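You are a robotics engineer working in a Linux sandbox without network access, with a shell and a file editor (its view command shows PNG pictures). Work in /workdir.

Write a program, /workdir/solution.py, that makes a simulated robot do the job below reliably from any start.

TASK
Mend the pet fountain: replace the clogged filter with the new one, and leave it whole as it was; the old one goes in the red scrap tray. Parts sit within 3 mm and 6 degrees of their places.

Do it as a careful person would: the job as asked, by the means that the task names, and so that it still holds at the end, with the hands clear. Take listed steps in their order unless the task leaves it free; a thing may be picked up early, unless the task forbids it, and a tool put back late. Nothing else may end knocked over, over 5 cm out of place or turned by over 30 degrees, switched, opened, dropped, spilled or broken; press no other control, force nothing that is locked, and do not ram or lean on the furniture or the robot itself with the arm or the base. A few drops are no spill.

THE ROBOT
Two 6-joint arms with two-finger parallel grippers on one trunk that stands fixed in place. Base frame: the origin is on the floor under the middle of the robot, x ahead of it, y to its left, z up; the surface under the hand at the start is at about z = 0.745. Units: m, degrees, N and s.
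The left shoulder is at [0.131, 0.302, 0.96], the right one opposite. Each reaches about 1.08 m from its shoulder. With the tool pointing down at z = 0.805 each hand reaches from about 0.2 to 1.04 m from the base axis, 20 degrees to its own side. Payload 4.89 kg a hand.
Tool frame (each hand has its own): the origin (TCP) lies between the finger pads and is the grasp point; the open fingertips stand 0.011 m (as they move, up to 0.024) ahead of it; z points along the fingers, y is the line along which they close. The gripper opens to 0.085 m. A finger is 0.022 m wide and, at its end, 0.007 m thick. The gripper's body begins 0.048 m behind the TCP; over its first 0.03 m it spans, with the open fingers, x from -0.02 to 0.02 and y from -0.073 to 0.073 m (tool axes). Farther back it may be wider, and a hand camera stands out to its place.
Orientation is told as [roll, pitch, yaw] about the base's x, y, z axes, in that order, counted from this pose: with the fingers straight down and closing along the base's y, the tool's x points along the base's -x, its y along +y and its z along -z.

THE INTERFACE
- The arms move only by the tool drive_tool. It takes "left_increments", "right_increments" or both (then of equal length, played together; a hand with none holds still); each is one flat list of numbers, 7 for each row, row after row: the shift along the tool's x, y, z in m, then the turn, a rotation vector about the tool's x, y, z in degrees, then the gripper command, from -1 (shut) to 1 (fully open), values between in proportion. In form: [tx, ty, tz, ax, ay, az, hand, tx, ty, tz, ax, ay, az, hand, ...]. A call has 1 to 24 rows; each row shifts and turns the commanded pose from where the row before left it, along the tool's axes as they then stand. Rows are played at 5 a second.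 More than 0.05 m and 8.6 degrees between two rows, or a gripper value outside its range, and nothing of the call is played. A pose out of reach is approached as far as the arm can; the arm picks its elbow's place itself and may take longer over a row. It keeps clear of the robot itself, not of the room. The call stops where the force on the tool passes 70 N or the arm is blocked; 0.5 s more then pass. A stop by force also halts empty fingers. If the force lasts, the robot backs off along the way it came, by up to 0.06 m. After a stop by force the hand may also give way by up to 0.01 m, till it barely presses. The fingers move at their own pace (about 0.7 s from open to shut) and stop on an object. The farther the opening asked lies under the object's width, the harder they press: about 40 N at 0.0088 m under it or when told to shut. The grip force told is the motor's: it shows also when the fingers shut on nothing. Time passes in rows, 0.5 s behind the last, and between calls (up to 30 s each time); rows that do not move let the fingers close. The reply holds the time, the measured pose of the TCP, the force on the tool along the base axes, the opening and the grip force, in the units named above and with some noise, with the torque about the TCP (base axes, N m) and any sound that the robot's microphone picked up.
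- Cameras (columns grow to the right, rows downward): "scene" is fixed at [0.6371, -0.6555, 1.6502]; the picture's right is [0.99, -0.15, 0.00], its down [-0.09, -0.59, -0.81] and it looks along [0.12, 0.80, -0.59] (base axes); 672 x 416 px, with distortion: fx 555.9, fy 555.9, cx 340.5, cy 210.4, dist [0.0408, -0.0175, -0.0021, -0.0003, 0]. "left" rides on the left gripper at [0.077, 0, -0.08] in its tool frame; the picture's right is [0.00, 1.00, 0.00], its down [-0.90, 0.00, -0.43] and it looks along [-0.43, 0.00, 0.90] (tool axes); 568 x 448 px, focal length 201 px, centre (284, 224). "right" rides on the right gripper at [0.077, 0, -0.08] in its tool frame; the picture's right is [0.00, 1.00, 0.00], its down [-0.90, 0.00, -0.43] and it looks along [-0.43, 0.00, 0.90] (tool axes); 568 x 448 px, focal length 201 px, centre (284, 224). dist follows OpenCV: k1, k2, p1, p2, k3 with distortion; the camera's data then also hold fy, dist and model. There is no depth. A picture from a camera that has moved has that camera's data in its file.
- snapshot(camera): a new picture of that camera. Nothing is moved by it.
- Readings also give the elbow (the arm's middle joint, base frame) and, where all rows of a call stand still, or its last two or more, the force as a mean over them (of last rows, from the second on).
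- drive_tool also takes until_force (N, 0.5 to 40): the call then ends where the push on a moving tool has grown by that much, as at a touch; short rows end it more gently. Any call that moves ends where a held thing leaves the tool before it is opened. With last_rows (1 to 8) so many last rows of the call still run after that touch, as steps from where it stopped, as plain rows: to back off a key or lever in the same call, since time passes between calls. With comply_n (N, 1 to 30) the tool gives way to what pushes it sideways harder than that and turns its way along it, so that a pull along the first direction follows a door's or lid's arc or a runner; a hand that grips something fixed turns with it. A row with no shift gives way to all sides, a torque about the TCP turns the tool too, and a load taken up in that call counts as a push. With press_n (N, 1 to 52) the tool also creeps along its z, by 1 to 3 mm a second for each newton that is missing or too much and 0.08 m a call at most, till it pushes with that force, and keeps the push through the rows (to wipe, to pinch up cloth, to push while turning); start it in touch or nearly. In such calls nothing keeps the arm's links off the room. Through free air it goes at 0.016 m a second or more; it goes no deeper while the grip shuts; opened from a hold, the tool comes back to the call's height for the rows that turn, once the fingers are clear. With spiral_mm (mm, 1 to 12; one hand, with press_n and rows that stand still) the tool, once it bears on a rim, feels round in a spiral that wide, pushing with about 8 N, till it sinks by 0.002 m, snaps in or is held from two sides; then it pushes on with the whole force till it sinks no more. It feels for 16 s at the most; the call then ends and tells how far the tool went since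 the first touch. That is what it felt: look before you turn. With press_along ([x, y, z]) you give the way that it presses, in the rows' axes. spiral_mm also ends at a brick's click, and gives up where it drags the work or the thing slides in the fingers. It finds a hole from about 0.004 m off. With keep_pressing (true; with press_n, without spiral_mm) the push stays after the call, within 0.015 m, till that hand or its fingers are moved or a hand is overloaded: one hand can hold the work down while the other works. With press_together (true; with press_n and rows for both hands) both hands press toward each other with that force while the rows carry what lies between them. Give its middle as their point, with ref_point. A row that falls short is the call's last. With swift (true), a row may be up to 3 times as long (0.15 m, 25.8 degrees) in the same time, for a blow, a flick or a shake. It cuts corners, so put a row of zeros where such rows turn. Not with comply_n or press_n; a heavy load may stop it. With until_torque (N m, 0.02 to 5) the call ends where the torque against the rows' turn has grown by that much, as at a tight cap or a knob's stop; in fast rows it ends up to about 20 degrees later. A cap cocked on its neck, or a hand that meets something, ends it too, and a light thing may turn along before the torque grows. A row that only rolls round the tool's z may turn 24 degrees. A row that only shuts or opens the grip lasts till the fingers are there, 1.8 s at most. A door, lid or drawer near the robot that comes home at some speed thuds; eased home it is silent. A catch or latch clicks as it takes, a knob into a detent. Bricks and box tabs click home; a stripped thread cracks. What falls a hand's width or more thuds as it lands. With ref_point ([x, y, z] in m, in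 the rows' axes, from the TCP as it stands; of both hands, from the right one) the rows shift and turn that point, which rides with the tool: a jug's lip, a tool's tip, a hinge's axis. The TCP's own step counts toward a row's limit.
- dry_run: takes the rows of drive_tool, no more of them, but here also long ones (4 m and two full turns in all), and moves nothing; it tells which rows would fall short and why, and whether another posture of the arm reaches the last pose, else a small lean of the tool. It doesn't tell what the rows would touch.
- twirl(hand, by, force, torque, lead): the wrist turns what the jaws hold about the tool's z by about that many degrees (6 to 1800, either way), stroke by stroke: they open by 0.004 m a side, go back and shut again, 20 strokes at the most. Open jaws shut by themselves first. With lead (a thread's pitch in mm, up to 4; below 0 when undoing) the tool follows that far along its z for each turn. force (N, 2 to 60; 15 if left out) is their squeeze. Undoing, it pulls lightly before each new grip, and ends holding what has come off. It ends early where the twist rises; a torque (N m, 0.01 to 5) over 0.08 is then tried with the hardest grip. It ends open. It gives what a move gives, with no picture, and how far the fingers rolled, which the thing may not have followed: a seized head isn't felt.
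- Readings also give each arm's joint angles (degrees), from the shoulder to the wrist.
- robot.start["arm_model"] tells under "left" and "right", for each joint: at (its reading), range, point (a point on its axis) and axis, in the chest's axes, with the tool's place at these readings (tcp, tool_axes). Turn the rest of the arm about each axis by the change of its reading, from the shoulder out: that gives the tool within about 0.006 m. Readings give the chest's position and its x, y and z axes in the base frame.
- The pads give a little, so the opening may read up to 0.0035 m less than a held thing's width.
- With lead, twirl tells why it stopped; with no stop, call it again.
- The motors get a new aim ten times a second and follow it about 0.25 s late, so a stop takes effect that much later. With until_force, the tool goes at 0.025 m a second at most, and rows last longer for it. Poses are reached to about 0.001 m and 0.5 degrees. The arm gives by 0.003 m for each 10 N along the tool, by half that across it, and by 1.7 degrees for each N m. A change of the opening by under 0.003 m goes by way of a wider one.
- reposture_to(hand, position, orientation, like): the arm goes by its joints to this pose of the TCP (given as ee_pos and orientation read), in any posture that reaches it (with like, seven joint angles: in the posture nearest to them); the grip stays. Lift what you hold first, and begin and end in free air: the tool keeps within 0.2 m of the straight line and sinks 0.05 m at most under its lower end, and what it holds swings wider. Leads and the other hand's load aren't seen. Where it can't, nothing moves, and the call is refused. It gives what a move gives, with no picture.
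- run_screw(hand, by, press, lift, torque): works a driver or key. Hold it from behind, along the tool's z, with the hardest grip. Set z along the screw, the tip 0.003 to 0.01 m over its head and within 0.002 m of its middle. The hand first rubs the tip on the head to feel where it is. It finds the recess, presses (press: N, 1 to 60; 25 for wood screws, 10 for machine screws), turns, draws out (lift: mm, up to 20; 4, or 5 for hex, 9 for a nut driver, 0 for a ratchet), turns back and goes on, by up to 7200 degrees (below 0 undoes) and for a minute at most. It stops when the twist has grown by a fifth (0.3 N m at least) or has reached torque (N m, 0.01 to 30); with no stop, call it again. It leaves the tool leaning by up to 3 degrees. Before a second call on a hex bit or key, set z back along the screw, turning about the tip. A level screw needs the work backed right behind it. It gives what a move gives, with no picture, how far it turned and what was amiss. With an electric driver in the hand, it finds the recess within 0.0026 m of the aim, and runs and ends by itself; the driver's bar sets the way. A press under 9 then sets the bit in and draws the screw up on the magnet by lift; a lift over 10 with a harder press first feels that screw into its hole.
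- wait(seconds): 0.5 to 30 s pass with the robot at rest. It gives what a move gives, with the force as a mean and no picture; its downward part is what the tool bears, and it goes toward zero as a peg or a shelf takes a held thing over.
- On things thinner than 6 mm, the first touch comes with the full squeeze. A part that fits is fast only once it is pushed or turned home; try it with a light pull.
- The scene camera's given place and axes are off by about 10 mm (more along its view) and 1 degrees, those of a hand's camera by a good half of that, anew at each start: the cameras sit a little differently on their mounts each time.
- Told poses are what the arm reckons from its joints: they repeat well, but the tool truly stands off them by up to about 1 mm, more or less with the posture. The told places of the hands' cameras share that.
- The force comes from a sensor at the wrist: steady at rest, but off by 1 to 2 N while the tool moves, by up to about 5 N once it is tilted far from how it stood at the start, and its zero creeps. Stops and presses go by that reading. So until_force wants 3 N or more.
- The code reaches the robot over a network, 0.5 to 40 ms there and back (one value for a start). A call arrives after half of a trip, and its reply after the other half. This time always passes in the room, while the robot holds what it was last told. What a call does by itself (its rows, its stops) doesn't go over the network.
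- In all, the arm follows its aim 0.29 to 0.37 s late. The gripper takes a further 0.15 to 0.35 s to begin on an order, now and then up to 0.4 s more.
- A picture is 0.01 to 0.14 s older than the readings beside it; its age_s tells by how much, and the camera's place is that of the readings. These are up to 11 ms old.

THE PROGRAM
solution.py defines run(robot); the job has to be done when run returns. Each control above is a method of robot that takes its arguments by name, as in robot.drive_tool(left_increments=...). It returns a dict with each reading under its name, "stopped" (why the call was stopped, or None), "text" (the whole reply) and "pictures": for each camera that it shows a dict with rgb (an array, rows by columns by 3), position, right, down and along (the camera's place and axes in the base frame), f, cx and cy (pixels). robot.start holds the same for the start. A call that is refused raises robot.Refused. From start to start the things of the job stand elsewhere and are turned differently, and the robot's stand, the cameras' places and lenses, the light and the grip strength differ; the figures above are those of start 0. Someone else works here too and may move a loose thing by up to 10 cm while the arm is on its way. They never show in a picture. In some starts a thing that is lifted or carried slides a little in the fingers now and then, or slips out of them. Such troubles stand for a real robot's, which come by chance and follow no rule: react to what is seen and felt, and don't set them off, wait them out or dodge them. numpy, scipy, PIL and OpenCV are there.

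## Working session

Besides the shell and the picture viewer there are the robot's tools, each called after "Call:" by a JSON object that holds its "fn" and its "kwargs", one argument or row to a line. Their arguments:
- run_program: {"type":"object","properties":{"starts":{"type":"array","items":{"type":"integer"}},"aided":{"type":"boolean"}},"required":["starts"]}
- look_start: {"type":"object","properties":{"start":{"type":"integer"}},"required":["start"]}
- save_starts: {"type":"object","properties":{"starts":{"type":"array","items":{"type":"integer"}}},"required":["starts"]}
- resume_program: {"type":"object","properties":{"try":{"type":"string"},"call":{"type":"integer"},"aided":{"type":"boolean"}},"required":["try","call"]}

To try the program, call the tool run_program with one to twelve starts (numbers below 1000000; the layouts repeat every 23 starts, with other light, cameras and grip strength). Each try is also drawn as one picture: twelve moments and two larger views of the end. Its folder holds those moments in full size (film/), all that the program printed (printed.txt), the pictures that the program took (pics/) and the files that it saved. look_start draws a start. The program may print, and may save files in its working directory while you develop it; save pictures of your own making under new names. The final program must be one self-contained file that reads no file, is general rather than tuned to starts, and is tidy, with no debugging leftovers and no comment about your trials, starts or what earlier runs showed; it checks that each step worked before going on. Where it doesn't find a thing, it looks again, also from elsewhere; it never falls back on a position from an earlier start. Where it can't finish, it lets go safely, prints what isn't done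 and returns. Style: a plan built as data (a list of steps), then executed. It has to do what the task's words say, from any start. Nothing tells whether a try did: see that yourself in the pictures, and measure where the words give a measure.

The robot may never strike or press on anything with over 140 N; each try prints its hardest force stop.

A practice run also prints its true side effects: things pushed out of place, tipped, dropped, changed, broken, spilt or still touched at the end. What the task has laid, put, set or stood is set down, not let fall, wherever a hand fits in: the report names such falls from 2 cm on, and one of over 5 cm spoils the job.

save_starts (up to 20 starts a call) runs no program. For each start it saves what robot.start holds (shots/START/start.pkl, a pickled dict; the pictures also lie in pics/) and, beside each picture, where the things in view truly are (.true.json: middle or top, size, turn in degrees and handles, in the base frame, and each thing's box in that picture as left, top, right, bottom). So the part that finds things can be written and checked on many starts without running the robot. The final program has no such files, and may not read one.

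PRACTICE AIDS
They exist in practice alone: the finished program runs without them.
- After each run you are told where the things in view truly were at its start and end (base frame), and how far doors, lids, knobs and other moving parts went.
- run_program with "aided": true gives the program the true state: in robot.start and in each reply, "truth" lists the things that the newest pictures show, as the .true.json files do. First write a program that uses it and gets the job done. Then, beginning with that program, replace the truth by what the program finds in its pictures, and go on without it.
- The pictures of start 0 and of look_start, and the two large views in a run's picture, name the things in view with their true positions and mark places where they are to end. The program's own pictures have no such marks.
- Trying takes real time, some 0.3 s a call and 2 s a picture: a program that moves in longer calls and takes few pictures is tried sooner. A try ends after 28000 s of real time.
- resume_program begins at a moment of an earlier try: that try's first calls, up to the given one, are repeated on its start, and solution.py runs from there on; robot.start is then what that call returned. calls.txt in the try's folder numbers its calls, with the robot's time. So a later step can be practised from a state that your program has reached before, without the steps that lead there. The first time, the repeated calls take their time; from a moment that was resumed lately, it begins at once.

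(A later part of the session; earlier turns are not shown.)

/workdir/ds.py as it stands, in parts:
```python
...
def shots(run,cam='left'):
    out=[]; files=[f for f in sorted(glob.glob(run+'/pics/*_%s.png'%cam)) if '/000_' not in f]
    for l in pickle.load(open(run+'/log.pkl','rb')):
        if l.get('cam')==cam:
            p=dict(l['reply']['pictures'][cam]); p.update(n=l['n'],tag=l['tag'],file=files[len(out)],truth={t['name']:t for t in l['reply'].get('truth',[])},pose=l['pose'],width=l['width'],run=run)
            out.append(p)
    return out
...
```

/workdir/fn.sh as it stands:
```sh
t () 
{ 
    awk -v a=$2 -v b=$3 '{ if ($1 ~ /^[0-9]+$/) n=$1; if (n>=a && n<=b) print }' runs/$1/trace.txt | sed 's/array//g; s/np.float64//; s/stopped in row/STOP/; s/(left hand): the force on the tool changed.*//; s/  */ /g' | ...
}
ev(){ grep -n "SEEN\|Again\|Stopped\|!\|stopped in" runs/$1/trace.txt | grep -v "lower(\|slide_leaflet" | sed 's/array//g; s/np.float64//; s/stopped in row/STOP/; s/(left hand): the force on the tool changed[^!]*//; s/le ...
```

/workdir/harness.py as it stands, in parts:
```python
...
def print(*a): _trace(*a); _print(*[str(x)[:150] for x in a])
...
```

```bash
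cd /workdir && . ./fn.sh; t 032_start107 205 230 220; echo; grep -n "Again" -B14 -A8 runs/032_start110/trace.txt | sed 's/array//g; s/np.float64//; s/  */ /g' | cut -c1-210; echo; ev 032_start111 220
```

```text
208 299.6 l withdraw [0.9978, 0.1468, 0.9153] F [1.6, 1.1, -2.2] w 0.0699 0.1 
209 303.4 l withdraw/put_leaflet_back/slide_leaflet/spot_leaflet/overlook/travel [0.4627, 0.1857, 0.9159] F [1.7, 0.3, -2.4] w 0.0699 0.2 
210 305.7 l withdraw/put_leaflet_back/slide_leaflet/spot_leaflet/overlook/travel [0.4629, 0.1861, 1.2002] F [1.8, 0.5, -2.1] w 0.0699 0.0 
 find_leaflet -> Frame(place=([0.6858, 0.6397, 0.745 ]), yaw=44.55192335551639)
212 311.3 r withdraw/put_leaflet_back/slide_leaflet [0.4962, 0.4451, 0.9476] F [-1.7, 0.3, 0.5] w 0.0502 0.1 
213 312.4 r withdraw/put_leaflet_back/slide_leaflet [0.4969, 0.445, 0.8984] F [-1.4, 0.2, 0.2] w 0.0502 0.0 
 find_leaflet -> Frame(place=([0.6859, 0.6401, 0.745 ]), yaw=44.44007460730555)
215 316.9 r withdraw/put_leaflet_back/slide_leaflet [0.5596, 0.4766, 0.8602] F [-1.3, 0.5, 0.8] w 0.0502 0.1 {'until_force': 6} 
216 318.8 r withdraw/put_leaflet_back/slide_leaflet/open_to [0.5602, 0.4764, 0.8612] F [-1.3, -0.8, 3.0] w 0.0027 28.8 
217 321.3 r withdraw/put_leaflet_back/slide_leaflet [0.5766, 0.4364, 0.8612] F [-2.7, 3.1, 3.4] w 0.003 28.4 {'until_force': 20} 
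218 323.8 r withdraw/put_leaflet_back/slide_leaflet [0.594, 0.3953, 0.8615] F [-2.5, 3.5, 4.2] w 0.003 28.2 {'until_force': 20} 
219 326.3 r withdraw/put_leaflet_back/slide_leaflet [0.6116, 0.3541, 0.8613] F [-3.0, 3.3, 4.4] w 0.003 28.7 {'until_force': 20} 
220 328.8 r withdraw/put_leaflet_back/slide_leaflet/open_to [0.6117, 0.354, 0.8611] F [-1.6, 0.8, 0.4] w 0.0498 0.1 
221 330.5 r withdraw/put_leaflet_back/slide_leaflet [0.5471, 0.3267, 0.899] F [-1.2, 0.4, -0.5] w 0.0498 0.1 
222 331.6 r withdraw/put_leaflet_back/slide_leaflet [0.5472, 0.3269, 0.9478] F [-2.0, 1.0, 0.0] w 0.0498 0.1 
223 336.3 r withdraw/put_leaflet_back/slide_leaflet [0.4176, -0.4188, 1.0513] F [-0.1, 0.7, -0.6] w 0.0498 0.2 
 find_leaflet -> Frame(place=([0.7447, 0.5101, 0.745 ]), yaw=41.11276053205639)

105- sight clogged filter [1.072 0.401 0.8 ] 0.015 -> (([1.0713, 0.4014, 0.7999]), 1.0, 0.0)
106- find_tray -> Frame(place=([1.0937, 0.4211, 0.745 ]), yaw=45.357358601425574)
107-102 151.9 l scrap(clogged)/carry [1.068, 0.3992, 0.7865] F [0.8, -0.7, -1.0] w 0.0451 25.9 {'until_force': 3} stopped in row 13 (left hand): the force on the tool changed by as muc
108-103 153.1 l scrap(clogged)/open_to [1.068, 0.3992, 0.7865] F [0.5, -1.0, -1.7] w 0.056 0.0 
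109-104 154.8 l scrap(clogged) [1.0467, 0.3877, 0.8504] F [1.2, -0.8, -2.0] w 0.0563 0.0 
110- sight clogged filter [1.071 0.402 0.761] 0.03 -> (([1.0717, 0.4015, 0.7621]), 1.0, 0.0)
111-106 156.5 l scrap(clogged)/carry [0.9586, 0.3035, 0.92] F [1.0, -1.0, -1.7] w 0.056 0.1 
112-107 159.1 l fit(new)/pick(new)/locate(new)/travel [0.6681, 0.0927, 0.9147] F [0.6, -1.0, -2.6] w 0.068 0.1 
113-108 160.0 l fit(new)/pick(new)/locate(new)/travel [0.6686, 0.0926, 0.8922] F [0.6, -1.0, -1.8] w 0.0685 0.1 
114- sight new filter [0.672 0.093 0.755] 0.02 -> (([0.6711, 0.0928, 0.7552]), 1.0, 0.0)
115-110 161.2 l fit(new)/pick(new) [0.6672, 0.0923, 0.8264] F [0.7, -0.7, -2.0] w 0.0685 0.0 
116- sight new filter [0.671 0.093 0.755] 0.015 -> (([0.6713, 0.093 , 0.7552]), 1.0, 0.0)
117-112 163.7 l fit(new)/pick(new)/descend(new) [0.6672, 0.092, 0.7923] F [0.1, -1.0, -1.8] w 0.068 0.0 {'until_force': 6} stopped in row 9 (left hand): the force on the tool changed by as much
118-113 164.8 l fit(new)/pick(new)/descend(new) [0.667, 0.093, 0.8418] F [0.6, -0.8, -2.3] w 0.0685 0.0 
119:Again: fit the new filter, as the fingers met something by the new filter.
120-114 165.9 l recover(new)/stand_up(new)/search(new)/peer/travel [0.6671, 0.0928, 0.9148] F [0.6, -0.6, -2.3] w 0.0685 0.0 
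121-115 167.2 l recover(new)/stand_up(new)/search(new)/peer/travel [0.6163, 0.0874, 1.005] F [0.7, -0.7, -2.6] w 0.0685 0.0 
122- sight bowl [0.883 0.236 0.756] 0.01 -> (([0.8843, 0.2355, 0.7567]), 0.94, 0.0)
123- sight new filter [0.884 0.235 0.783] 0.01 -> None
124- sight new filter [0.671 0.093 0.755] 0.25 -> (([0.6755, 0.1508, 0.7569]), 1.0, 0.0)
125- sight new filter [0.884 0.235 0.805] 0.09 -> None
126-117 169.0 l fit(new)/pick(new)/locate(new)/travel [0.6722, 0.1495, 0.9147] F [0.5, -0.7, -2.2] w 0.0685 0.1 
127-118 169.8 l fit(new)/pick(new)/locate(new)/travel [0.6719, 0.1486, 0.8922] F [0.4, -0.7, -1.6] w 0.068 0.0 

 65 100.6 l take_off(spout)/pick(spout)/lift/carry [0.845, 0.3378, 0.9037] F [-0.1, -1.9, -1.3] !heard: pop
118 171.6 l scrap(clogged)/carry [1.033, 0.5052, 0.7877] F [-0.4, -1.8, 0.5] {'until_force': 3} STOP 12 
135 194.0 l fit(new)/slide_on(new)/push_home(new) [0.8456, 0.3378, 0.8772] F [-0.2, -2.6, -0.7] {'until_force': 8} STOP 7 
136 215.2 l fit(new)/slide_on(new)/push_home(new) [0.8441, 0.3391, 0.8088] F [2.3, -13.7, 5.9] {'press_n': 8, 'spiral_mm': 4, 'press_along': [-0.5015107371594575, -0.0015099733151175132, 0.8651501028690718]} !the left to
171 262.1 l fit_cage/fit(cage)/slide_on(cage)/push_home(cage) [0.8434, 0.3387, 0.8056] F [0.4, -2.4, 0.5] {'until_force': 8} STOP 23 
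190 286.4 l fit(disc)/slide_on(disc)/push_home(disc) [0.8441, 0.3381, 0.8825] F [0.3, -1.9, -1.6] {'until_force': 8} STOP 14 
191 298.3 l fit(disc)/slide_on(disc)/push_home(disc) [0.8442, 0.339, 0.8367] F [0.6, -1.1, -0.4] {'press_n': 8, 'spiral_mm': 4, 'press_along': [-0.4999999999999999, 0.003022992801339844, 0.8660201276613166]} STOP 2 (left
209 320.0 l fit(dome)/slide_on(dome)/push_home(dome) [0.8464, 0.3411, 0.8747] F [-1.0, -2.5, -1.0] {'until_force': 8} STOP 7 
210 332.9 l fit(dome)/slide_on(dome)/push_home(dome) [0.847, 0.3411, 0.8507] F [0.4, -0.1, -0.9] {'press_n': 8, 'spiral_mm': 4, 'press_along': [-0.503019946630235, 0.0015084433277809534, 0.8642734855882382]} STOP 2 (left
228 351.9 l fit(spout)/slide_on(spout)/push_home(spout) [0.8456, 0.3407, 0.8791] F [0.1, -1.7, -0.4] {'until_force': 15} STOP 7 !heard: snap
```

```bash
cd /workdir && cat rp.py; grep "sight bowl" runs/032_start111/trace.txt | sed 's/array//g; s/np.float64//; s/  */ /g' | cut -c1-150
```

```text
# replay logged replies through the program
from vt import *
import glob
class End(Exception): pass
class Replay:
    class Refused(Exception): pass
    def __init__(s,run):
        s.L=pickle.load(open(run+'/log.pkl','rb')); s.n=0; s.start=s.L[0]['reply']; s.shots={x['n']:x for x in ds.shots(run)}
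    def next(s,what):
        s.n+=1
        if s.n>=len(s.L) or s.L[s.n]['what']!=what: raise End('%d %s'%(s.n,what))
        return s.L[s.n]['reply']
    def drive_tool(s,**k): return s.next('drive_tool')
    def snapshot(s,camera):
        r=s.next('snapshot'); r['pictures'][camera]['rgb']=ds.rgb(s.shots[s.n]); return r
def mender_of(run,steps=3):
    m=Mender(Replay('runs/'+run))
    for st in PLAN[:steps]: carry_out(m,*st)
    return m
def draw(T,marks=(),out='my/a.png'):
    g=T.board.at(square(np.array([-0.1,0.15,0.01]),0.5,0.00125)); v=T.overviews[-1]
    im=np.clip(v.sample(v.rgb,g),0,255).astype(np.uint8)[::-1].copy()
    px=lambda p:(int((T.board.local(p)[0]+0.6)/0.00125),int((0.65-T.board.local(p)[1])/0.00125))
    for p,pl in T.loose.items(): cv2.circle(im,px(pl),int(p.radius/0.00125),(255,0,0),2)
    for pl,r,c in marks: cv2.circle(im,px(pl),max(int(r/0.00125),1),c,1)
    cv2.imwrite(out,im[:,:,::-1])
 sight bowl [0.849 0.34 0.757] 0.01 -> (([0.8498, 0.3402, 0.7569]), 0.91, 0.0)
 sight bowl [0.85 0.34 0.757] 0.01 -> (([0.8482, 0.3407, 0.7565]), 1.0, 0.0)
 sight bowl [0.848 0.341 0.757] 0.01 -> (([0.8485, 0.3405, 0.7568]), 0.99, 0.0)
 sight bowl [0.849 0.34 0.757] 0.01 -> (([0.8485, 0.3395, 0.7568]), 0.98, 0.0)
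 sight bowl [0.848 0.339 0.757] 0.01 -> (([0.8479, 0.3396, 0.7572]), 0.76, 0.0)
 sight bowl [0.848 0.34 0.757] 0.01 -> (([0.8486, 0.34 , 0.757 ]), 0.8, 0.0)
 sight bowl [0.849 0.34 0.757] 0.01 -> (([0.8476, 0.3406, 0.7568]), 0.82, 0.0)
 sight bowl [0.848 0.341 0.757] 0.01 -> (([0.8473, 0.3404, 0.7569]), 0.8, 0.0)
 sight bowl [0.847 0.34 0.757] 0.01 -> (([0.8483, 0.3404, 0.7566]), 0.96, 0.0)
 sight bowl [0.848 0.34 0.757] 0.01 -> (([0.8482, 0.3422, 0.7566]), 0.94, 0.0)
 sight bowl [0.848 0.342 0.757] 0.01 -> (([0.848, 0.342, 0.757]), 0.96, 0.0)
 sight bowl [0.848 0.342 0.757] 0.01 -> (([0.8499, 0.3441, 0.7567]), 0.94, 0.0)
 sight bowl [0.85 0.344 0.757] 0.01 -> (([0.8497, 0.3436, 0.7569]), 0.94, 0.0)
```

```bash
cd /workdir && . ./fn.sh; t 032_start107 194 209 220; echo; t 032_start111 120 232 250 | grep -v "travel \["; grep -n "heard\|the left to" runs/032_start111/trace.txt | cut -c1-700
```

```text
194 281.4 l fit(dome)/pick(dome)/locate(dome)/travel [0.9479, 0.0802, 0.8902] F [1.7, 1.3, -2.3] w 0.076 0.1 
 sight dome [0.951 0.082 0.755] 0.02 -> (([0.9516, 0.0821, 0.7527]), 1.0, 0.0)
196 282.6 l fit(dome)/pick(dome) [0.949, 0.0802, 0.8249] F [1.4, 0.7, -2.3] w 0.076 0.0 
 sight dome [0.952 0.082 0.755] 0.015 -> None
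Again: fit the dome, as the dome has moved.
198 283.8 l fit(dome)/pick(dome)/locate(dome)/travel [0.9494, 0.0801, 0.8902] F [1.3, 0.9, -2.3] w 0.076 0.1 
 sight dome [0.952 0.082 0.755] 0.02 -> None
 sight dome [0.952 0.082 0.755] 0.13 -> (([1.0008, 0.1481, 0.7561]), 0.97, 0.0)
200 284.8 l fit(dome)/pick(dome)/locate(dome)/travel [0.9488, 0.0802, 0.9145] F [1.7, 0.7, -3.2] w 0.076 0.0 
201 286.3 l fit(dome)/pick(dome)/locate(dome)/travel [0.9981, 0.1471, 0.9158] F [1.8, 1.0, -2.4] w 0.076 0.0 
202 287.2 l fit(dome)/pick(dome)/locate(dome)/travel [0.9979, 0.1469, 0.8904] F [1.3, 1.3, -2.0] w 0.076 0.1 
 sight dome [1.001 0.148 0.755] 0.02 -> (([1.0011, 0.1475, 0.7529]), 1.0, 0.0)
Again: fit the dome, as the left arm has no way to go.
 sight dome [1.001 0.148 0.755] 0.02 -> (([1.0011, 0.1475, 0.7526]), 0.99, 0.0)
Again: fit the dome, as the left arm has no way to go.
 sight dome [1.001 0.147 0.755] 0.02 -> (([1.0011, 0.1475, 0.7528]), 1.0, 0.0)
Again: fit the dome, as the left arm has no way to go.
 sight dome [1.001 0.148 0.755] 0.02 -> (([1.0011, 0.1474, 0.7527]), 0.99, 0.0)
Again: fit the dome, as the left arm has no way to go.
 sight dome [1.001 0.147 0.755] 0.02 -> (([1.0011, 0.1475, 0.7526]), 0.99, 0.0)
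Again: fit the dome, as the left arm has no way to go.
Stopped, as 6 tries have failed. Not done: fit the dome; push the spout home; put the leaflet back.
208 299.6 l withdraw [0.9978, 0.1468, 0.9153] F [1.6, 1.1, -2.2] w 0.0699 0.1 
209 303.4 l withdraw/put_leaflet_back/slide_leaflet/spot_leaflet/overlook/travel [0.4627, 0.1857, 0.9159] F [1.7, 0.3, -2.4] w 0.0699 0.2 

120 174.4 l scrap(clogged) [1.0123, 0.4908, 0.8513] F [-0.3, -1.7, -0.9] w 0.056 0.0 
 sight clogged filter [1.036 0.507 0.761] 0.03 -> (([1.0346, 0.5082, 0.7628]), 1.0, 0.0)
122 176.2 l scrap(clogged)/carry [0.9238, 0.4084, 0.9214] F [0.0, -1.9, -1.2] w 0.056 0.1 
 sight new filter [0.637 0.091 0.755] 0.02 -> (([0.6364, 0.0907, 0.7568]), 0.97, 0.0)
126 181.1 l fit(new)/pick(new) [0.6329, 0.0908, 0.8277] F [-0.6, -2.3, -1.1] w 0.068 0.0 
 sight new filter [0.636 0.091 0.755] 0.015 -> (([0.6363, 0.0904, 0.7569]), 1.0, 0.0)
128 183.8 l fit(new)/pick(new)/descend(new) [0.6327, 0.0901, 0.7822] F [-0.5, -1.5, -0.5] w 0.068 0.1 {'until_force': 6} 
 sight new filter [0.636 0.09 0.755] 0.015 -> (([0.6357, 0.0904, 0.7563]), 1.0, 0.0)
130 186.1 l fit(new)/pick(new)/grasp(new)/open_to [0.6327, 0.0901, 0.7821] F [0.1, -1.8, -1.1] w 0.0455 38.3 
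131 188.5 l fit(new)/pick(new)/lift/carry [0.6324, 0.0904, 0.9031] F [0.1, -2.7, -1.8] w 0.0455 38.3 
 sight new filter [0.848 0.34 0.875] 0.015 -> (([0.8484, 0.3397, 0.8759]), 1.0, 0.0)
 sight bowl [0.848 0.34 0.757] 0.01 -> (([0.8486, 0.34 , 0.757 ]), 0.8, 0.0)
134 192.0 l fit(new)/slide_on(new) [0.8455, 0.3382, 0.9007] F [-0.2, -2.9, -1.5] w 0.0455 37.8 
135 194.0 l fit(new)/slide_on(new)/push_home(new) [0.8456, 0.3378, 0.8772] F [-0.2, -2.6, -0.7] w 0.0452 38.4 {'until_force': 8} STOP 7 
136 215.2 l fit(new)/slide_on(new)/push_home(new) [0.8441, 0.3391, 0.8088] F [2.3, -13.7, 5.9] w 0.0452 37.1 {'press_n': 8, 'spiral_mm': 4, 'press_along': [-0.5015107371594575, -0.0015099733151175132, 0.8651501028690718]} !the left tool went since th
137 216.9 l fit(new)/slide_on(new)/let_go(new)/open_to [0.8441, 0.3392, 0.8087] F [0.3, -2.5, -1.3] w 0.066 0.0 
138 218.4 l fit(new)/slide_on(new)/let_go(new) [0.8446, 0.3436, 0.8847] F [-0.2, -3.4, -1.2] w 0.066 0.0 
 sight new filter [0.848 0.341 0.784] 0.02 -> (([0.8472, 0.3412, 0.7841]), 0.92, 0.0)
 sight disc [0.652 0.253 0.789] 0.02 -> (([0.6514, 0.2533, 0.7907]), (1.0), 0.3)
143 223.0 l fit_cage/pick(disc) [0.6466, 0.2523, 0.8666] F [-0.1, -2.0, -1.1] w 0.054 0.1 
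 sight disc [0.651 0.253 0.789] 0.015 -> (([0.6524, 0.2534, 0.7905]), (1.0), 0.4)
145 225.8 l fit_cage/pick(disc)/descend(disc) [0.6472, 0.2524, 0.8209] F [-0.6, -1.6, -1.4] w 0.054 0.0 {'until_force': 6} 
 sight disc [0.652 0.253 0.789] 0.015 -> (([0.6521, 0.2536, 0.791 ]), (0.95), 1.0)
147 228.0 l fit_cage/pick(disc)/grasp(disc)/open_to [0.6471, 0.2524, 0.8209] F [-0.5, -1.8, -0.3] w 0.0307 38.8 
148 230.2 l fit_cage/pick(disc)/lift/carry [0.6473, 0.2527, 0.9406] F [0.0, -1.8, -2.9] w 0.0307 37.6 
 sight disc [0.518 0.331 0.909] 0.015 -> (([0.5179, 0.3311, 0.911 ]), (1.0), 0.3)
151 233.6 l fit_cage/lower(disc)/carry [0.5133, 0.3296, 0.8586] F [-0.9, -2.7, -1.3] w 0.0307 38.8 
152 238.0 l fit_cage/lower(disc)/carry [0.5141, 0.3295, 0.7772] F [-0.1, -2.4, -0.6] w 0.0307 38.4 {'until_force': 3} STOP 19 
153 239.2 l fit_cage/let_go(disc)/open_to [0.5141, 0.3295, 0.7772] F [0.5, -2.5, -0.6] w 0.0525 0.0 
154 240.7 l fit_cage/let_go(disc) [0.5141, 0.3297, 0.8575] F [1.0, -2.1, -0.8] w 0.0525 0.0 
 sight disc [0.519 0.332 0.745] 0.02 -> (([0.5186, 0.3322, 0.747 ]), (1.0), 0.4)
 sight cage [0.652 0.254 0.755] 0.02 -> (([0.6514, 0.2533, 0.7531]), 0.97, 0.0)
160 245.9 l fit_cage/fit(cage)/pick(cage) [0.6487, 0.2531, 0.8352] F [-0.2, -1.5, -0.6] w 0.0765 0.1 
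 sight cage [0.651 0.253 0.755] 0.015 -> (([0.6524, 0.2531, 0.7552]), 0.92, 0.0)
162 248.4 l fit_cage/fit(cage)/pick(cage)/descend(cage) [0.6496, 0.2527, 0.7902] F [-0.2, -1.7, -0.5] w 0.0765 0.1 {'until_force': 6} 
 sight cage [0.652 0.253 0.755] 0.015 -> (([0.6524, 0.253 , 0.7557]), 0.96, 0.0)
164 250.7 l fit_cage/fit(cage)/pick(cage)/grasp(cage)/open_to [0.6504, 0.2525, 0.7906] F [-0.2, -1.4, -0.5] w 0.0535 38.3 
165 252.9 l fit_cage/fit(cage)/pick(cage)/lift/carry [0.65, 0.2525, 0.9093] F [0.1, -1.7, -1.0] w 0.0535 38.2 
 sight cage [0.849 0.341 0.874] 0.015 -> (([0.8498, 0.341 , 0.8746]), 1.0, 0.0)
 sight bowl [0.849 0.34 0.757] 0.01 -> (([0.8476, 0.3406, 0.7568]), 0.82, 0.0)
168 255.8 l fit_cage/fit(cage)/slide_on(cage) [0.8448, 0.339, 0.9101] F [-0.4, -1.3, -0.8] w 0.0535 38.1 
 sight cage [0.848 0.341 0.875] 0.015 -> (([0.848 , 0.3405, 0.8752]), 1.0, 0.0)
 sight bowl [0.848 0.341 0.757] 0.01 -> (([0.8473, 0.3404, 0.7569]), 0.8, 0.0)
170 256.8 l fit_cage/fit(cage)/slide_on(cage) [0.8434, 0.3386, 0.91] F [0.1, -2.0, -0.6] w 0.0535 38.5 
171 262.1 l fit_cage/fit(cage)/slide_on(cage)/push_home(cage) [0.8434, 0.3387, 0.8056] F [0.4, -2.4, 0.5] w 0.0535 38.0 {'until_force': 8} STOP 23 
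172 263.3 l fit_cage/fit(cage)/slide_on(cage)/let_go(cage)/open_to [0.8435, 0.3386, 0.8056] F [-0.5, -1.7, 0.2] w 0.0745 0.0 
173 264.8 l fit_cage/fit(cage)/slide_on(cage)/let_go(cage) [0.8435, 0.3386, 0.885] F [-0.1, -2.2, -1.3] w 0.0745 0.0 
 sight cage [0.847 0.34 0.772] 0.02 -> (([0.8468, 0.3407, 0.7715]), 0.94, 0.0)
 sight disc [0.519 0.332 0.745] 0.02 -> (([0.5191, 0.3325, 0.7466]), (1.0), 0.2)
179 270.8 l fit(disc)/pick(disc) [0.514, 0.33, 0.8223] F [-0.1, -2.0, -0.6] w 0.0545 0.1 
 sight disc [0.519 0.332 0.745] 0.015 -> (([0.5187, 0.3321, 0.7465]), (1.0), 0.2)
181 273.4 l fit(disc)/pick(disc)/descend(disc) [0.5148, 0.33, 0.7778] F [0.1, -2.1, 0.0] w 0.0545 0.0 {'until_force': 6} 
 sight disc [0.519 0.332 0.745] 0.015 -> (([0.5188, 0.3319, 0.747 ]), (1.0), 1.0)
183 275.6 l fit(disc)/pick(disc)/grasp(disc)/open_to [0.5148, 0.3299, 0.7777] F [-0.6, -2.1, -0.5] w 0.0307 37.8 
184 278.4 l fit(disc)/pick(disc)/lift/carry [0.5153, 0.3303, 0.942] F [-0.3, -1.7, -2.4] w 0.0307 38.5 
 sight disc [0.736 0.278 0.908] 0.015 -> (([0.7363, 0.2777, 0.9099]), (0.94), 1.1)
 sight bowl [0.847 0.34 0.757] 0.01 -> (([0.8483, 0.3404, 0.7566]), 0.96, 0.0)
187 282.2 l fit(disc)/slide_on(disc) [0.8442, 0.3379, 0.9401] F [-0.9, -2.0, -2.2] w 0.0307 38.2 
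 sight disc [0.848 0.34 0.909] 0.015 -> (([0.8479, 0.3402, 0.9088]), (1.0), 1.2)
189 283.1 l fit(disc)/slide_on(disc) [0.8443, 0.3377, 0.9406] F [-0.6, -2.5, -2.0] w 0.0307 38.7 
190 286.4 l fit(disc)/slide_on(disc)/push_home(disc) [0.8441, 0.3381, 0.8825] F [0.3, -1.9, -1.6] w 0.0307 38.4 {'until_force': 8} STOP 14 
191 298.3 l fit(disc)/slide_on(disc)/push_home(disc) [0.8442, 0.339, 0.8367] F [0.6, -1.1, -0.4] w 0.0307 38.8 {'press_n': 8, 'spiral_mm': 4, 'press_along': [-0.4999999999999999, 0.003022992801339844, 0.8660201276613166]} STOP 2 (left hand): it sank 
192 299.7 l fit(disc)/slide_on(disc)/let_go(disc)/open_to [0.8441, 0.3389, 0.8367] F [-0.9, -2.6, -0.6] w 0.0525 0.0 
193 301.2 l fit(disc)/slide_on(disc)/let_go(disc) [0.8436, 0.3388, 0.9163] F [0.2, -1.7, -0.5] w 0.0525 0.0 
 sight disc [0.848 0.341 0.806] 0.02 -> (([0.8474, 0.3414, 0.8062]), (1.0), 0.2)
 sight dome [0.716 0.458 0.745] 0.02 -> (([0.7156, 0.4575, 0.7481]), 0.92, 0.0)
198 305.9 l fit(dome)/pick(dome) [0.7156, 0.4547, 0.8153] F [-0.2, -1.4, 0.6] w 0.0765 0.0 
 sight dome [0.716 0.457 0.745] 0.015 -> (([0.7159, 0.4574, 0.7455]), 0.99, 0.0)
200 308.7 l fit(dome)/pick(dome)/descend(dome) [0.7155, 0.4543, 0.7694] F [0.4, -1.5, 1.5] w 0.0765 0.1 {'until_force': 6} 
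 sight dome [0.716 0.457 0.745] 0.015 -> (([0.7155, 0.4566, 0.745 ]), 0.74, 0.0)
202 310.8 l fit(dome)/pick(dome)/grasp(dome)/open_to [0.7155, 0.4543, 0.7695] F [0.0, -1.6, 1.6] w 0.0525 37.9 
203 313.3 l fit(dome)/pick(dome)/lift/carry [0.7156, 0.4542, 0.9] F [0.0, -1.6, 0.2] w 0.0525 38.3 
 sight dome [0.848 0.339 0.875] 0.015 -> (([0.8483, 0.3396, 0.8765]), 1.0, 0.0)
 sight bowl [0.848 0.34 0.757] 0.01 -> (([0.8482, 0.3422, 0.7566]), 0.94, 0.0)
206 317.1 l fit(dome)/slide_on(dome) [0.8461, 0.3412, 0.898] F [-0.5, -2.6, -0.4] w 0.0525 37.8 
 sight dome [0.848 0.343 0.875] 0.015 -> (([0.8482, 0.3425, 0.8756]), 0.98, 0.0)
 sight bowl [0.848 0.342 0.757] 0.01 -> (([0.848, 0.342, 0.757]), 0.96, 0.0)
208 318.1 l fit(dome)/slide_on(dome) [0.8461, 0.3413, 0.8969] F [0.4, -2.0, -0.7] w 0.0525 37.9 
209 320.0 l fit(dome)/slide_on(dome)/push_home(dome) [0.8464, 0.3411, 0.8747] F [-1.0, -2.5, -1.0] w 0.0525 37.7 {'until_force': 8} STOP 7 
210 332.9 l fit(dome)/slide_on(dome)/push_home(dome) [0.847, 0.3411, 0.8507] F [0.4, -0.1, -0.9] w 0.0525 37.7 {'press_n': 8, 'spiral_mm': 4, 'press_along': [-0.503019946630235, 0.0015084433277809534, 0.8642734855882382]} STOP 2 (left hand): it sank 
211 334.1 l fit(dome)/slide_on(dome)/let_go(dome)/open_to [0.8466, 0.3401, 0.8507] F [-0.6, -2.3, -0.3] w 0.074 0.0 
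212 335.6 l fit(dome)/slide_on(dome)/let_go(dome) [0.847, 0.34, 0.9309] F [-0.2, -2.7, -1.6] w 0.074 0.1 
 sight dome [0.849 0.343 0.828] 0.02 -> (([0.8493, 0.3427, 0.8302]), 0.99, 0.0)
 sight spout [0.793 0.196 0.755] 0.02 -> (([0.7935, 0.1962, 0.7566]), 1.0, 0.0)
217 339.1 l fit(spout)/pick(spout) [0.7894, 0.1949, 0.8285] F [-0.2, -2.2, 0.6] w 0.058 0.0 
 sight spout [0.793 0.196 0.755] 0.015 -> (([0.7932, 0.1958, 0.7566]), 1.0, 0.0)
219 341.8 l fit(spout)/pick(spout)/descend(spout) [0.7892, 0.1951, 0.7828] F [-0.1, -1.8, -0.5] w 0.058 0.0 {'until_force': 6} 
 sight spout [0.793 0.196 0.755] 0.015 -> (([0.7932, 0.1956, 0.7573]), 0.98, 0.0)
221 344.0 l fit(spout)/pick(spout)/grasp(spout)/open_to [0.7892, 0.1952, 0.7827] F [-0.5, -1.7, -0.6] w 0.0352 37.9 
222 346.2 l fit(spout)/pick(spout)/lift/carry [0.7887, 0.1948, 0.9033] F [-0.2, -2.2, -1.0] w 0.0352 38.0 
 sight spout [0.849 0.342 0.876] 0.015 -> (([0.8486, 0.3424, 0.8771]), 0.79, 0.0)
 sight bowl [0.848 0.342 0.757] 0.01 -> (([0.8499, 0.3441, 0.7567]), 0.94, 0.0)
225 348.7 l fit(spout)/slide_on(spout) [0.8458, 0.3418, 0.9007] F [0.1, -2.3, -0.3] w 0.0352 38.8 
 sight spout [0.849 0.344 0.874] 0.015 -> (([0.8497, 0.3442, 0.8757]), 0.74, 0.0)
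 sight bowl [0.85 0.344 0.757] 0.01 -> (([0.8497, 0.3436, 0.7569]), 0.94, 0.0)
227 349.7 l fit(spout)/slide_on(spout) [0.8453, 0.3409, 0.8997] F [-0.2, -2.0, -0.6] w 0.0352 38.3 
228 351.9 l fit(spout)/slide_on(spout)/push_home(spout) [0.8456, 0.3407, 0.8791] F [0.1, -1.7, -0.4] w 0.0352 38.5 {'until_force': 15} STOP 7 
229 353.1 l fit(spout)/slide_on(spout)/let_go(spout)/open_to [0.8456, 0.3406, 0.879] F [-0.6, -1.7, -0.1] w 0.056 0.1 
230 354.6 l fit(spout)/slide_on(spout)/let_go(spout) [0.8462, 0.3405, 0.9585] F [0.1, -1.5, -1.4] w 0.056 0.0 
 sight spout [0.85 0.343 0.854] 0.02 -> (([0.8501, 0.3437, 0.856 ]), 0.85, 0.0)
 find_leaflet -> Frame(place=([0.5774, 0.6833, 0.745 ]), yaw=43.60757466904296)
61: 65 100.6 l take_off(spout)/pick(spout)/lift/carry [0.845, 0.3378, 0.9037] F [-0.1, -1.9, -1.3] w 0.0348 37.7   !heard: pop
138:136 215.2 l fit(new)/slide_on(new)/push_home(new) [0.8441, 0.3391, 0.8088] F [2.3, -13.7, 5.9] w 0.0452 37.1 {'press_n': 8, 'spiral_mm': 4, 'press_along': [-0.5015107371594575, -0.0015099733151175132, 0.8651501028690718]}  !the left tool went since the first touch: [-0.0015, 0.0013, -0.0004]
196:191 298.3 l fit(disc)/slide_on(disc)/push_home(disc) [0.8442, 0.339, 0.8367] F [0.6, -1.1, -0.4] w 0.0307 38.8 {'press_n': 8, 'spiral_mm': 4, 'press_along': [-0.4999999999999999, 0.003022992801339844, 0.8660201276613166]} stopped in row 2 (left hand): it sank and bears again, or is held from !the left tool went since the first touch: [-0.0002, 0.0008, 0.0]
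217:210 332.9 l fit(dome)/slide_on(dome)/push_home(dome) [0.847, 0.3411, 0.8507] F [0.4, -0.1, -0.9] w 0.0525 37.7 {'press_n': 8, 'spiral_mm': 4, 'press_along': [-0.503019946630235, 0.0015084433277809534, 0.8642734855882382]} stopped in row 2 (left hand): it sank and bears again, or is held from !the left tool went since the first touch: [0.0007, 0.0002, 0.0]
237:228 351.9 l fit(spout)/slide_on(spout)/push_home(spout) [0.8456, 0.3407, 0.8791] F [0.1, -1.7, -0.4] w 0.0352 38.5 {'until_force': 15} stopped in row 7 (left hand): the force on the tool changed by as much !heard: snap
```

```bash
cd /workdir && for r in runs/02[5-9]_* runs/03*; do n=$(grep -c spiral_mm $r/trace.txt 2>/dev/null); [ "$n" != 0 ] && echo "$r $n $(grep spiral_mm $r/trace.txt | sed 's/.*push_home(\([a-z]*\)).*/\1/' | tr '\n' ' ')"; done; ls runs | grep -c "^02[5-9]\|^03"; ls runs/032_start111; cat ds.py | head -60
```

```text
runs/026_start36 2 187 263.2 l fit(disc)/slide_on(disc) [0.8793, 0.2306, 0.8412] F [-1.2, 0.3, 1.6] w 0.0308 30.9 {'press_n': 8, 'spiral_mm': 4, 'press_along': [-0.5015107371594574, -0.0015099733151174993, 0.8651501028690718]} stopped in row 2 (left hand): it sank and bears again, or is held from !the left tool went since the first touch: [0.0011, 0.0, 0.0] 189 269.1 l fit(disc)/slide_on(disc) [0.8775, 0.2299, 0.841] F [-0.4, 0.0, 0.4] w 0.0308 31.2 {'press_n': 8, 'spiral_mm': 4, 'press_along': [-0.49999999999999994, -0.0015114987028135018, 0.8660240847526538]} stopped in row 2 (left hand): it sank and bears again, or is held from !the left tool went since the first touch: [-0.0018, -0.0005, -0.0001] 
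runs/026_start37 1 153 236.7 l fit_cage/slide_on(disc) [0.9159, 0.197, 0.8353] F [-14.3, 1.0, 7.6] w 0.0319 31.5 {'press_n': 8, 'spiral_mm': 4, 'press_along': [-0.4969739610275553, -0.0015145356607114135, 0.8677641316868968]}  !the left tool went since the first touch: [-0.0007, 0.0013, -0.0016] 
runs/026_start44 3 123 197.2 l fit(new)/slide_on(new) [0.8815, 0.2349, 0.807] F [2.1, 1.1, 8.4] w 0.0456 27.8 {'press_n': 8, 'spiral_mm': 4, 'press_along': [-0.5, -0.0015114987028135018, 0.8660240847526539]}  !the left tool went since the first touch: [0.0003, 0.0034, -0.0015] 159 252.0 l fit_cage/fit(cage)/slide_on(cage) [0.8805, 0.2338, 0.8053] F [-0.2, -0.6, -0.2] w 0.054 27.5 {'press_n': 8, 'spiral_mm': 4, 'press_along': [-0.4969739610275553, -0.003029066707884512, 0.8677601666448289]} stopped in row 2 (left hand): it sank and bears again, or is held from !the left tool went since the first touch: [-0.0019, -0.0002, -0.0001] 179 284.0 l fit(disc)/slide_on(disc) [0.8796, 0.2332, 0.836] F [-0.9, -0.8, 0.4] w 0.0308 27.9 {'press_n': 8, 'spiral_mm': 4, 'press_along': [-0.5, -1.3877787807814457e-17, 0.8660254037844387]} stopped in row 2 (left hand): it sank and bears again, or is held from !the left tool went since the first touch: [-0.0013, -0.0001, -0.0002] 
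runs/027_start53 2 cage disc 
runs/027_start58 2 cage disc 
runs/028_start54 1 new 
runs/028_start63 1 spout 
runs/029_start70 1 new 
runs/029_start77 1 spout 
runs/030_start82 1 new 
runs/030_start83 1 spout 
runs/030_start86 3 cage disc spout 
runs/030_start87 3 disc spout spout 
runs/030_start88 1 disc 
runs/031_start91 1 disc 
runs/031_start97 1 cage 
runs/032_start104 1 cage 
runs/032_start106 1 dome 
runs/032_start111 3 new disc dome 
84
calls.txt
film
film.png
log.pkl
pics
printed.txt
solution.py
trace.txt
import pickle,glob,numpy as np,cv2,os
def shots(run,cam='left'):
    out=[]; files=[f for f in sorted(glob.glob(run+'/pics/*_%s.png'%cam)) if '/000_' not in f]
    for l in pickle.load(open(run+'/log.pkl','rb')):
        if l.get('cam')==cam:
            p=dict(l['reply']['pictures'][cam]); p.update(n=l['n'],tag=l['tag'],file=files[len(out)],truth={t['name']:t for t in l['reply'].get('truth',[])},pose=l['pose'],width=l['width'],run=run)
            out.append(p)
    return out
def rgb(p): return cv2.imread(p['file'])[:,:,::-1].copy()
def sheet(items,out,cols,scale=1,crop=None):
    ims=[]
    for it in items:
        im,lab=(rgb(it),it['run'][-3:]+' %d '%it['n']+it['tag']) if isinstance(it,dict) else it
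        if crop: im=im[crop[1]:crop[3],crop[0]:crop[2]]
        im=cv2.resize(im,None,fx=scale,fy=scale,interpolation=cv2.INTER_AREA if scale<1 else cv2.INTER_CUBIC).copy()
        cv2.putText(im,lab,(3,12),0,0.42,(255,0,255),1); ims.append(im)
    while len(ims)%cols: ims.append(np.zeros_like(ims[0]))
    cv2.imwrite(out,np.vstack([np.hstack(ims[i:i+cols]) for i in range(0,len(ims),cols)])[:,:,::-1])
```

```bash
cd /workdir && cat vt.py; cat g19.py; sed -n 135,200p src/c_parts.py | head -5; sed -n 48,82p src/c_parts.py
```

```text
import ds,pickle,sys,time,numpy as np
exec(''.join(open('src/'+f).read() for f in sorted(ds.os.listdir('src')) if f[0] in 'abcdefg' and f.endswith('.py')))
np.set_printoptions(suppress=True,linewidth=200)
CAL=pickle.load(open('my/cal.pkl','rb')); BAL={}
def view(s):
    run=s['run']; m=CAL[run]
    if run not in BAL:
        q=[x for x in ds.shots(run) if x['tag']=='cal'][6]; v=View({**q,'rgb':ds.rgb(q)},q['pose'],q['width'],m[:6],1)
        P=square(at_height(m[6:9],0.755)-0.15*heading(45)-0.03*heading(135),0.06,0.003); g=np.median(v.sample(v.rgb,P)[v.sees(P)],0); BAL[run]=g.mean()/g
    return View({**s,'rgb':ds.rgb(s)},s['pose'],s['width'],m[:6],BAL[run])
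NAMES={'yellow spout':SPOUT,'blue fountain dome':DOME,'drinking disc':DISC,'filter cage':CAGE,'clogged filter':OLD_FILTER,'new filter':NEW_FILTER,'pet fountain bowl':BOWL}
def true(s,name):
    t=s['truth'][name]; return np.array([*t['centre'][:2],t['foot_top_z'][0]])
try: RC=pickle.load(open('my/rc.pkl','rb'))
except Exception: RC={}
def runcal(run):
    if run not in RC:
        S=ds.shots(run); mk=lambda s,m,b:View({**s,'rgb':ds.rgb(s)},s['pose'],s['width'],m,b)
        v=mk(S[0],np.zeros(6),1); b=find_board([v]); bal=grey_balance(v,b); v=mk(S[0],np.zeros(6),bal)
        v.hide(find_leaflet([v],b).at(np.vstack(LEAFLET)))
        m=fit_mount([mk(s,np.zeros(6),bal) for s in S if s['tag'].endswith(('survey/snapshot','survey/peer/snapshot'))],find_fountain(v,b))
        RC[run]=(m[0],bal,m[1]-DISC.seat*UP); pickle.dump(RC,open('my/rc.pkl','wb'))
    return RC[run]
_old_view=view
def view(s):
    if s['run'] in CAL: return _old_view(s)
    m,b,_=runcal(s['run']); return View({**s,'rgb':ds.rgb(s)},s['pose'],s['width'],m,b)
def crop(s,p,half=0.05,step=0.0004,gain=1.0):
    v=view(s); return (np.clip(v.sample(v.rgb,square(p,half,step))*gain,0,255).astype(np.uint8),s['run'][-3:]+' %d '%s['n']+s['tag'][-26:-9])
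from vt import *
import glob
from multiprocessing import Pool
src=open('src/d_scene.py').read(); exec(src[src.index('def fit_mount'):].replace("    return (unknowns[:6]","    return share_found(unknowns[9:],0.001)\n    return (unknowns[:6]"))
def one(run):
    S=ds.shots(run); mk=lambda s,m,b:View({**s,'rgb':ds.rgb(s)},s['pose'],s['width'],m,b)
    v=mk(S[0],np.zeros(6),1); b=find_board([v]); bal=grey_balance(v,b); v=mk(S[0],np.zeros(6),bal)
    v.hide(find_leaflet([v],b).at(np.vstack(LEAFLET))); bowl=find_fountain(v,b)
    G=[s for s in S if s['tag'].endswith(('survey/peer/snapshot','survey/snapshot'))][:8]
    return '%s:%.2f'%(run[14:],fit_mount([mk(s,np.zeros(6),bal) for s in G],bowl) or 0)
if __name__=='__main__':
    R=[r for p in sys.argv[1:] for r in sorted(glob.glob('runs/%s*'%p))]
    with Pool(2) as P: print(*P.map(one,R))
    for z in guess[2] + 0.005 * np.arange(-round(2 * doubt / 0.005), round(2 * doubt / 0.005) + 1):
        spots = view.onto(dots, z + HOLE_HEIGHT)
        spots = spots[apart(spots, guess) < span + HOLE_RING + 0.005]
        middles = square(at_height(guess, z), span, step)
        cells = ((spots[:, None] - HOLE_RING * heading(np.arange(0, 360, 1.0)) - middles[0, 0]) / step)
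    for width in (margin, margin / 2, 0.002, 0.0015):
        rows, misfits, trusts, grains = [], [], [], []
        for index, (view, (profile, finder)) in enumerate(pairs):
            grain = view.grain(foot + part.height * UP)
            circle = outline(view, foot, profile)
            points, spokes, misfit, trust = trace(view, circle, SPOKES, finder, max(width, 2 * grain))
            if len(points) < 16:
                return Sighting(foot, 0.0)
            sight = points - view.eye
            row = np.zeros((len(points), 3 + len(pairs)))
            row[:, :2] = spokes[:, :2]
            row[:, 2] = (spokes * sight).sum(1) / -sight[:, 2]
            row[:, 3 + index] = 1
            rows.append(row)
            misfits.append(misfit)
            trusts.append(trust)
            grains.append(np.full(len(points), grain))
        owner = np.concatenate([np.full(len(row), i // len(part.circles)) for i, row in enumerate(rows)])
        row, misfit, trust, grain = map(np.concatenate, (rows, misfits, trusts, grains))
        stiffness = 1 / np.array([0.01, 0.01, doubt] + [0.0002] * len(pairs)) ** 2
        drawn = np.r_[0, 0, guess[2] - foot[2], np.zeros(len(pairs))]
        change = robust_change(row, misfit, trust, grain, width, stiffness, drawn)
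        foot = foot + change[:3]
        if foot[2] + part.height > min(view.eye[2] for view in views) - 0.04:
            return Sighting(foot, 0.0)
        good = (np.abs(misfit - row @ change) < np.maximum(0.0006, 0.8 * grain)) * ramp(trust, 0.1, 0.5)
        quality = min(good[owner == i].mean() for i in range(len(views)))
    return Sighting(foot, float(quality))


def face(view, foot, part):
    """Colours from the part's top, between its hole and its rim."""
    radii = np.linspace(0.55, 0.8, 4) * part.radius
    points = foot + part.height * UP * (0.7 if part is DOME else 1) + SPOKES[:, None] * radii[:, None]
    return view.sample(view.rgb, points)[view.sees(points)]
```

```bash
cd /workdir && python - <<'E'
import ds,glob,pickle
for r in sorted(glob.glob('runs/02[5-9]*')):
    S=ds.shots(r)
    print(r[5:],len(S),sum(bool(s['truth']) for s in S),end=' | ')
S=ds.shots('runs/027_start53')
for s in S:
    if 'slide_on' in s['tag']: print(s['n'],s['tag'],{k:v.get('centre') for k,v in s['truth'].items()})
print(S[20]['truth'])
E
```

```text
025_start25 126 126 | 025_start26 58 58 | 025_start31 85 85 | 025_start33 45 45 | 026_start35 68 68 | 026_start36 125 125 | 026_start37 64 64 | 026_start38 74 74 | 026_start39 61 61 | 026_start40 65 65 | 026_start41 74 74 | 026_start42 74 74 | 026_start43 74 74 | 026_start44 74 74 | 026_start45 69 69 | 026_start46 73 73 | 027_start47 90 90 | 027_start48 61 61 | 027_start49 62 62 | 027_start50 75 75 | 027_start51 59 59 | 027_start52 30 30 | 027_start53 92 92 | 027_start54 23 23 | 027_start55 79 79 | 027_start56 77 77 | 027_start57 63 63 | 027_start58 93 93 | 028_start54 59 59 | 028_start59 123 123 | 028_start60 69 69 | 028_start61 141 141 | 028_start62 128 128 | 028_start63 106 106 | 028_start64 104 104 | 028_start65 69 69 | 028_start66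 99 99 | 028_start67 116 116 | 028_start68 224 224 | 028_start69 85 81 | 029_start70 78 78 | 029_start71 72 72 | 029_start72 74 74 | 029_start73 86 86 | 029_start74 82 82 | 029_start75 63 63 | 029_start76 71 71 | 029_start77 86 78 | 133 fit(new)/slide_on(new)/snapshot {'new filter': [0.885, 0.234, 0.885], 'drinking disc': [0.591, 0.273, 0.79], 'blue fountain dome': [0.804, 0.088, 0.766], 'yellow spout': [0.733, 0.202, 0.763], 'clogged filter': [1.07, 0.4, 0.768], 'pet scrap': None, 'pet fountain bowl': [0.884, 0.233, 0.807], 'grey pet board': [0.909, 0.209, 0.75], 'red scrap tray': [1.085, 0.414, 0.766]}
138 fit(new)/slide_on(new)/let_go(new)/snapshot {'new filter': [0.885, 0.233, 0.791], 'drinking disc': [0.591, 0.273, 0.79], 'blue fountain dome': [0.804, 0.088, 0.766], 'yellow spout': [0.733, 0.202, 0.763], 'clogged filter': [1.07, 0.4, 0.768], 'pet scrap': None, 'pet fountain bowl': [0.884, 0.233, 0.807], 'grey pet board': [0.909, 0.209, 0.75], 'red scrap tray': [1.085, 0.414, 0.766]}
222 fit_cage/fit(cage)/slide_on(cage)/snapshot {'filter cage': [0.885, 0.233, 0.891], 'new filter': [0.885, 0.233, 0.791], 'drinking disc': [0.691, 0.088, 0.766], 'blue fountain dome': [0.804, 0.088, 0.766], 'yellow spout': [0.733, 0.202, 0.763], 'clogged filter': [1.07, 0.4, 0.768], 'pet scrap': None, 'pet fountain bowl': [0.884, 0.233, 0.807], 'grey pet board': [0.909, 0.209, 0.75], 'red scrap tray': [1.085, 0.414, 0.766]}
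228 fit_cage/fit(cage)/slide_on(cage)/let_go(cage)/snapshot {'filter cage': [0.884, 0.233, 0.787], 'new filter': [0.885, 0.233, 0.791], 'drinking disc': [0.691, 0.088, 0.766], 'blue fountain dome': [0.804, 0.088, 0.766], 'yellow spout': [0.733, 0.202, 0.763], 'clogged filter': [1.07, 0.4, 0.768], 'pet scrap': None, 'pet fountain bowl': [0.884, 0.233, 0.807], 'grey pet board': [0.909, 0.209, 0.75], 'red scrap tray': [1.085, 0.414, 0.766]}
240 fit(disc)/slide_on(disc)/snapshot {'filter cage': [0.884, 0.233, 0.787], 'new filter': [0.885, 0.233, 0.791], 'drinking disc': [0.767, 0.178, 0.92], 'blue fountain dome': [0.804, 0.088, 0.766], 'yellow spout': [0.733, 0.202, 0.763], 'clogged filter': [1.07, 0.4, 0.768], 'pet scrap': None, 'pet fountain bowl': [0.884, 0.233, 0.807], 'grey pet board': [0.909, 0.209, 0.75], 'red scrap tray': [1.085, 0.414, 0.766]}
242 fit(disc)/slide_on(disc)/snapshot {'filter cage': [0.884, 0.233, 0.787], 'new filter': [0.885, 0.233, 0.791], 'drinking disc': [0.885, 0.234, 0.92], 'blue fountain dome': [0.804, 0.088, 0.766], 'yellow spout': [0.733, 0.202, 0.763], 'clogged filter': [1.07, 0.4, 0.768], 'pet scrap': None, 'pet fountain bowl': [0.884, 0.233, 0.807], 'grey pet board': [0.909, 0.209, 0.75], 'red scrap tray': [1.085, 0.414, 0.766]}
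248 fit(disc)/slide_on(disc)/let_go(disc)/snapshot {'new filter': [0.884, 0.233, 0.791], 'drinking disc': [0.883, 0.233, 0.815], 'blue fountain dome': [0.804, 0.088, 0.766], 'yellow spout': [0.733, 0.202, 0.763], 'clogged filter': [1.07, 0.4, 0.768], 'pet scrap': None, 'pet fountain bowl': [0.884, 0.233, 0.807], 'grey pet board': [0.909, 0.209, 0.75], 'red scrap tray': [1.085, 0.414, 0.766]}
259 fit(dome)/slide_on(dome)/snapshot {'new filter': [0.884, 0.233, 0.791], 'drinking disc': [0.883, 0.233, 0.815], 'blue fountain dome': [0.885, 0.233, 0.887], 'yellow spout': [0.733, 0.202, 0.763], 'clogged filter': [1.07, 0.4, 0.768], 'pet scrap': None, 'pet fountain bowl': [0.884, 0.233, 0.807], 'grey pet board': [0.909, 0.209, 0.75], 'red scrap tray': [1.085, 0.414, 0.766]}
264 fit(dome)/slide_on(dome)/let_go(dome)/snapshot {'new filter': [0.884, 0.233, 0.791], 'drinking disc': [0.883, 0.233, 0.815], 'blue fountain dome': [0.884, 0.233, 0.837], 'yellow spout': [0.733, 0.202, 0.763], 'clogged filter': [1.07, 0.4, 0.768], 'pet scrap': None, 'pet fountain bowl': [0.884, 0.233, 0.807], 'grey pet board': [0.909, 0.209, 0.75], 'red scrap tray': [1.085, 0.414, 0.766]}
309 fit(spout)/slide_on(spout)/snapshot {'new filter': [0.884, 0.233, 0.791], 'drinking disc': [0.883, 0.233, 0.815], 'blue fountain dome': [0.884, 0.233, 0.837], 'yellow spout': [0.885, 0.234, 0.883], 'clogged filter': [1.07, 0.4, 0.768], 'pet scrap': None, 'pet fountain bowl': [0.884, 0.233, 0.807], 'grey pet board': [0.909, 0.209, 0.75], 'red scrap tray': [1.085, 0.414, 0.766]}
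314 fit(spout)/slide_on(spout)/let_go(spout)/snapshot {'new filter': [0.884, 0.233, 0.791], 'drinking disc': [0.883, 0.233, 0.815], 'blue fountain dome': [0.884, 0.233, 0.837], 'yellow spout': [0.884, 0.233, 0.86], 'clogged filter': [1.07, 0.4, 0.768], 'pet scrap': None, 'pet fountain bowl': [0.884, 0.233, 0.807], 'grey pet board': [0.909, 0.209, 0.75], 'red scrap tray': [1.085, 0.414, 0.766]}
{'new filter': {'name': 'new filter', 'centre': [0.703, 0.042, 0.764], 'size': [0.046, 0.046, 0.018], 'yaw': 131.0, 'tilt': 0, 'foot_top_z': [0.755, 0.773]}, 'drinking disc': {'name': 'drinking disc', 'centre': [0.884, 0.233, 0.815], 'size': [0.156, 0.156, 0.022], 'yaw': 45.0, 'tilt': 0, 'foot_top_z': [0.804, 0.826]}, 'blue fountain dome': {'name': 'blue fountain dome', 'centre': [0.884, 0.233, 0.837], 'size': [0.054, 0.054, 0.023], 'yaw': 45.0, 'tilt': 0, 'foot_top_z': [0.826, 0.849]}, 'yellow spout': {'name': 'yellow spout', 'centre': [0.733, 0.202, 0.763], 'size': [0.036, 0.036, 0.017], 'yaw': 56.0, 'tilt': 0, 'foot_top_z': [0.755, 0.772]}, 'pet scrap': {'name': 'pet scrap', 'top': [1.085, 0.414, 0.759], 'size': [0.104, 0.084], 'yaw': 45.0}, 'pet fountain bowl': {'name': 'pet fountain bowl', 'centre': [0.884, 0.233, 0.807], 'size': [0.173, 0.173, 0.105], 'yaw': 45.0, 'tilt': 0, 'foot_top_z': [0.755, 0.86]}, 'grey pet board': {'name': 'grey pet board', 'centre': [0.909, 0.209, 0.75], 'size': [0.66, 0.32, 0.01], 'yaw': 45.0, 'tilt': 0, 'foot_top_z': [0.745, 0.755]}, 'red scrap tray': {'name': 'red scrap tray', 'centre': [1.085, 0.414, 0.766], 'size': [0.11, 0.09, 0.022], 'yaw': 45.0, 'tilt': 0, 'foot_top_z': [0.755, 0.777]}}
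```

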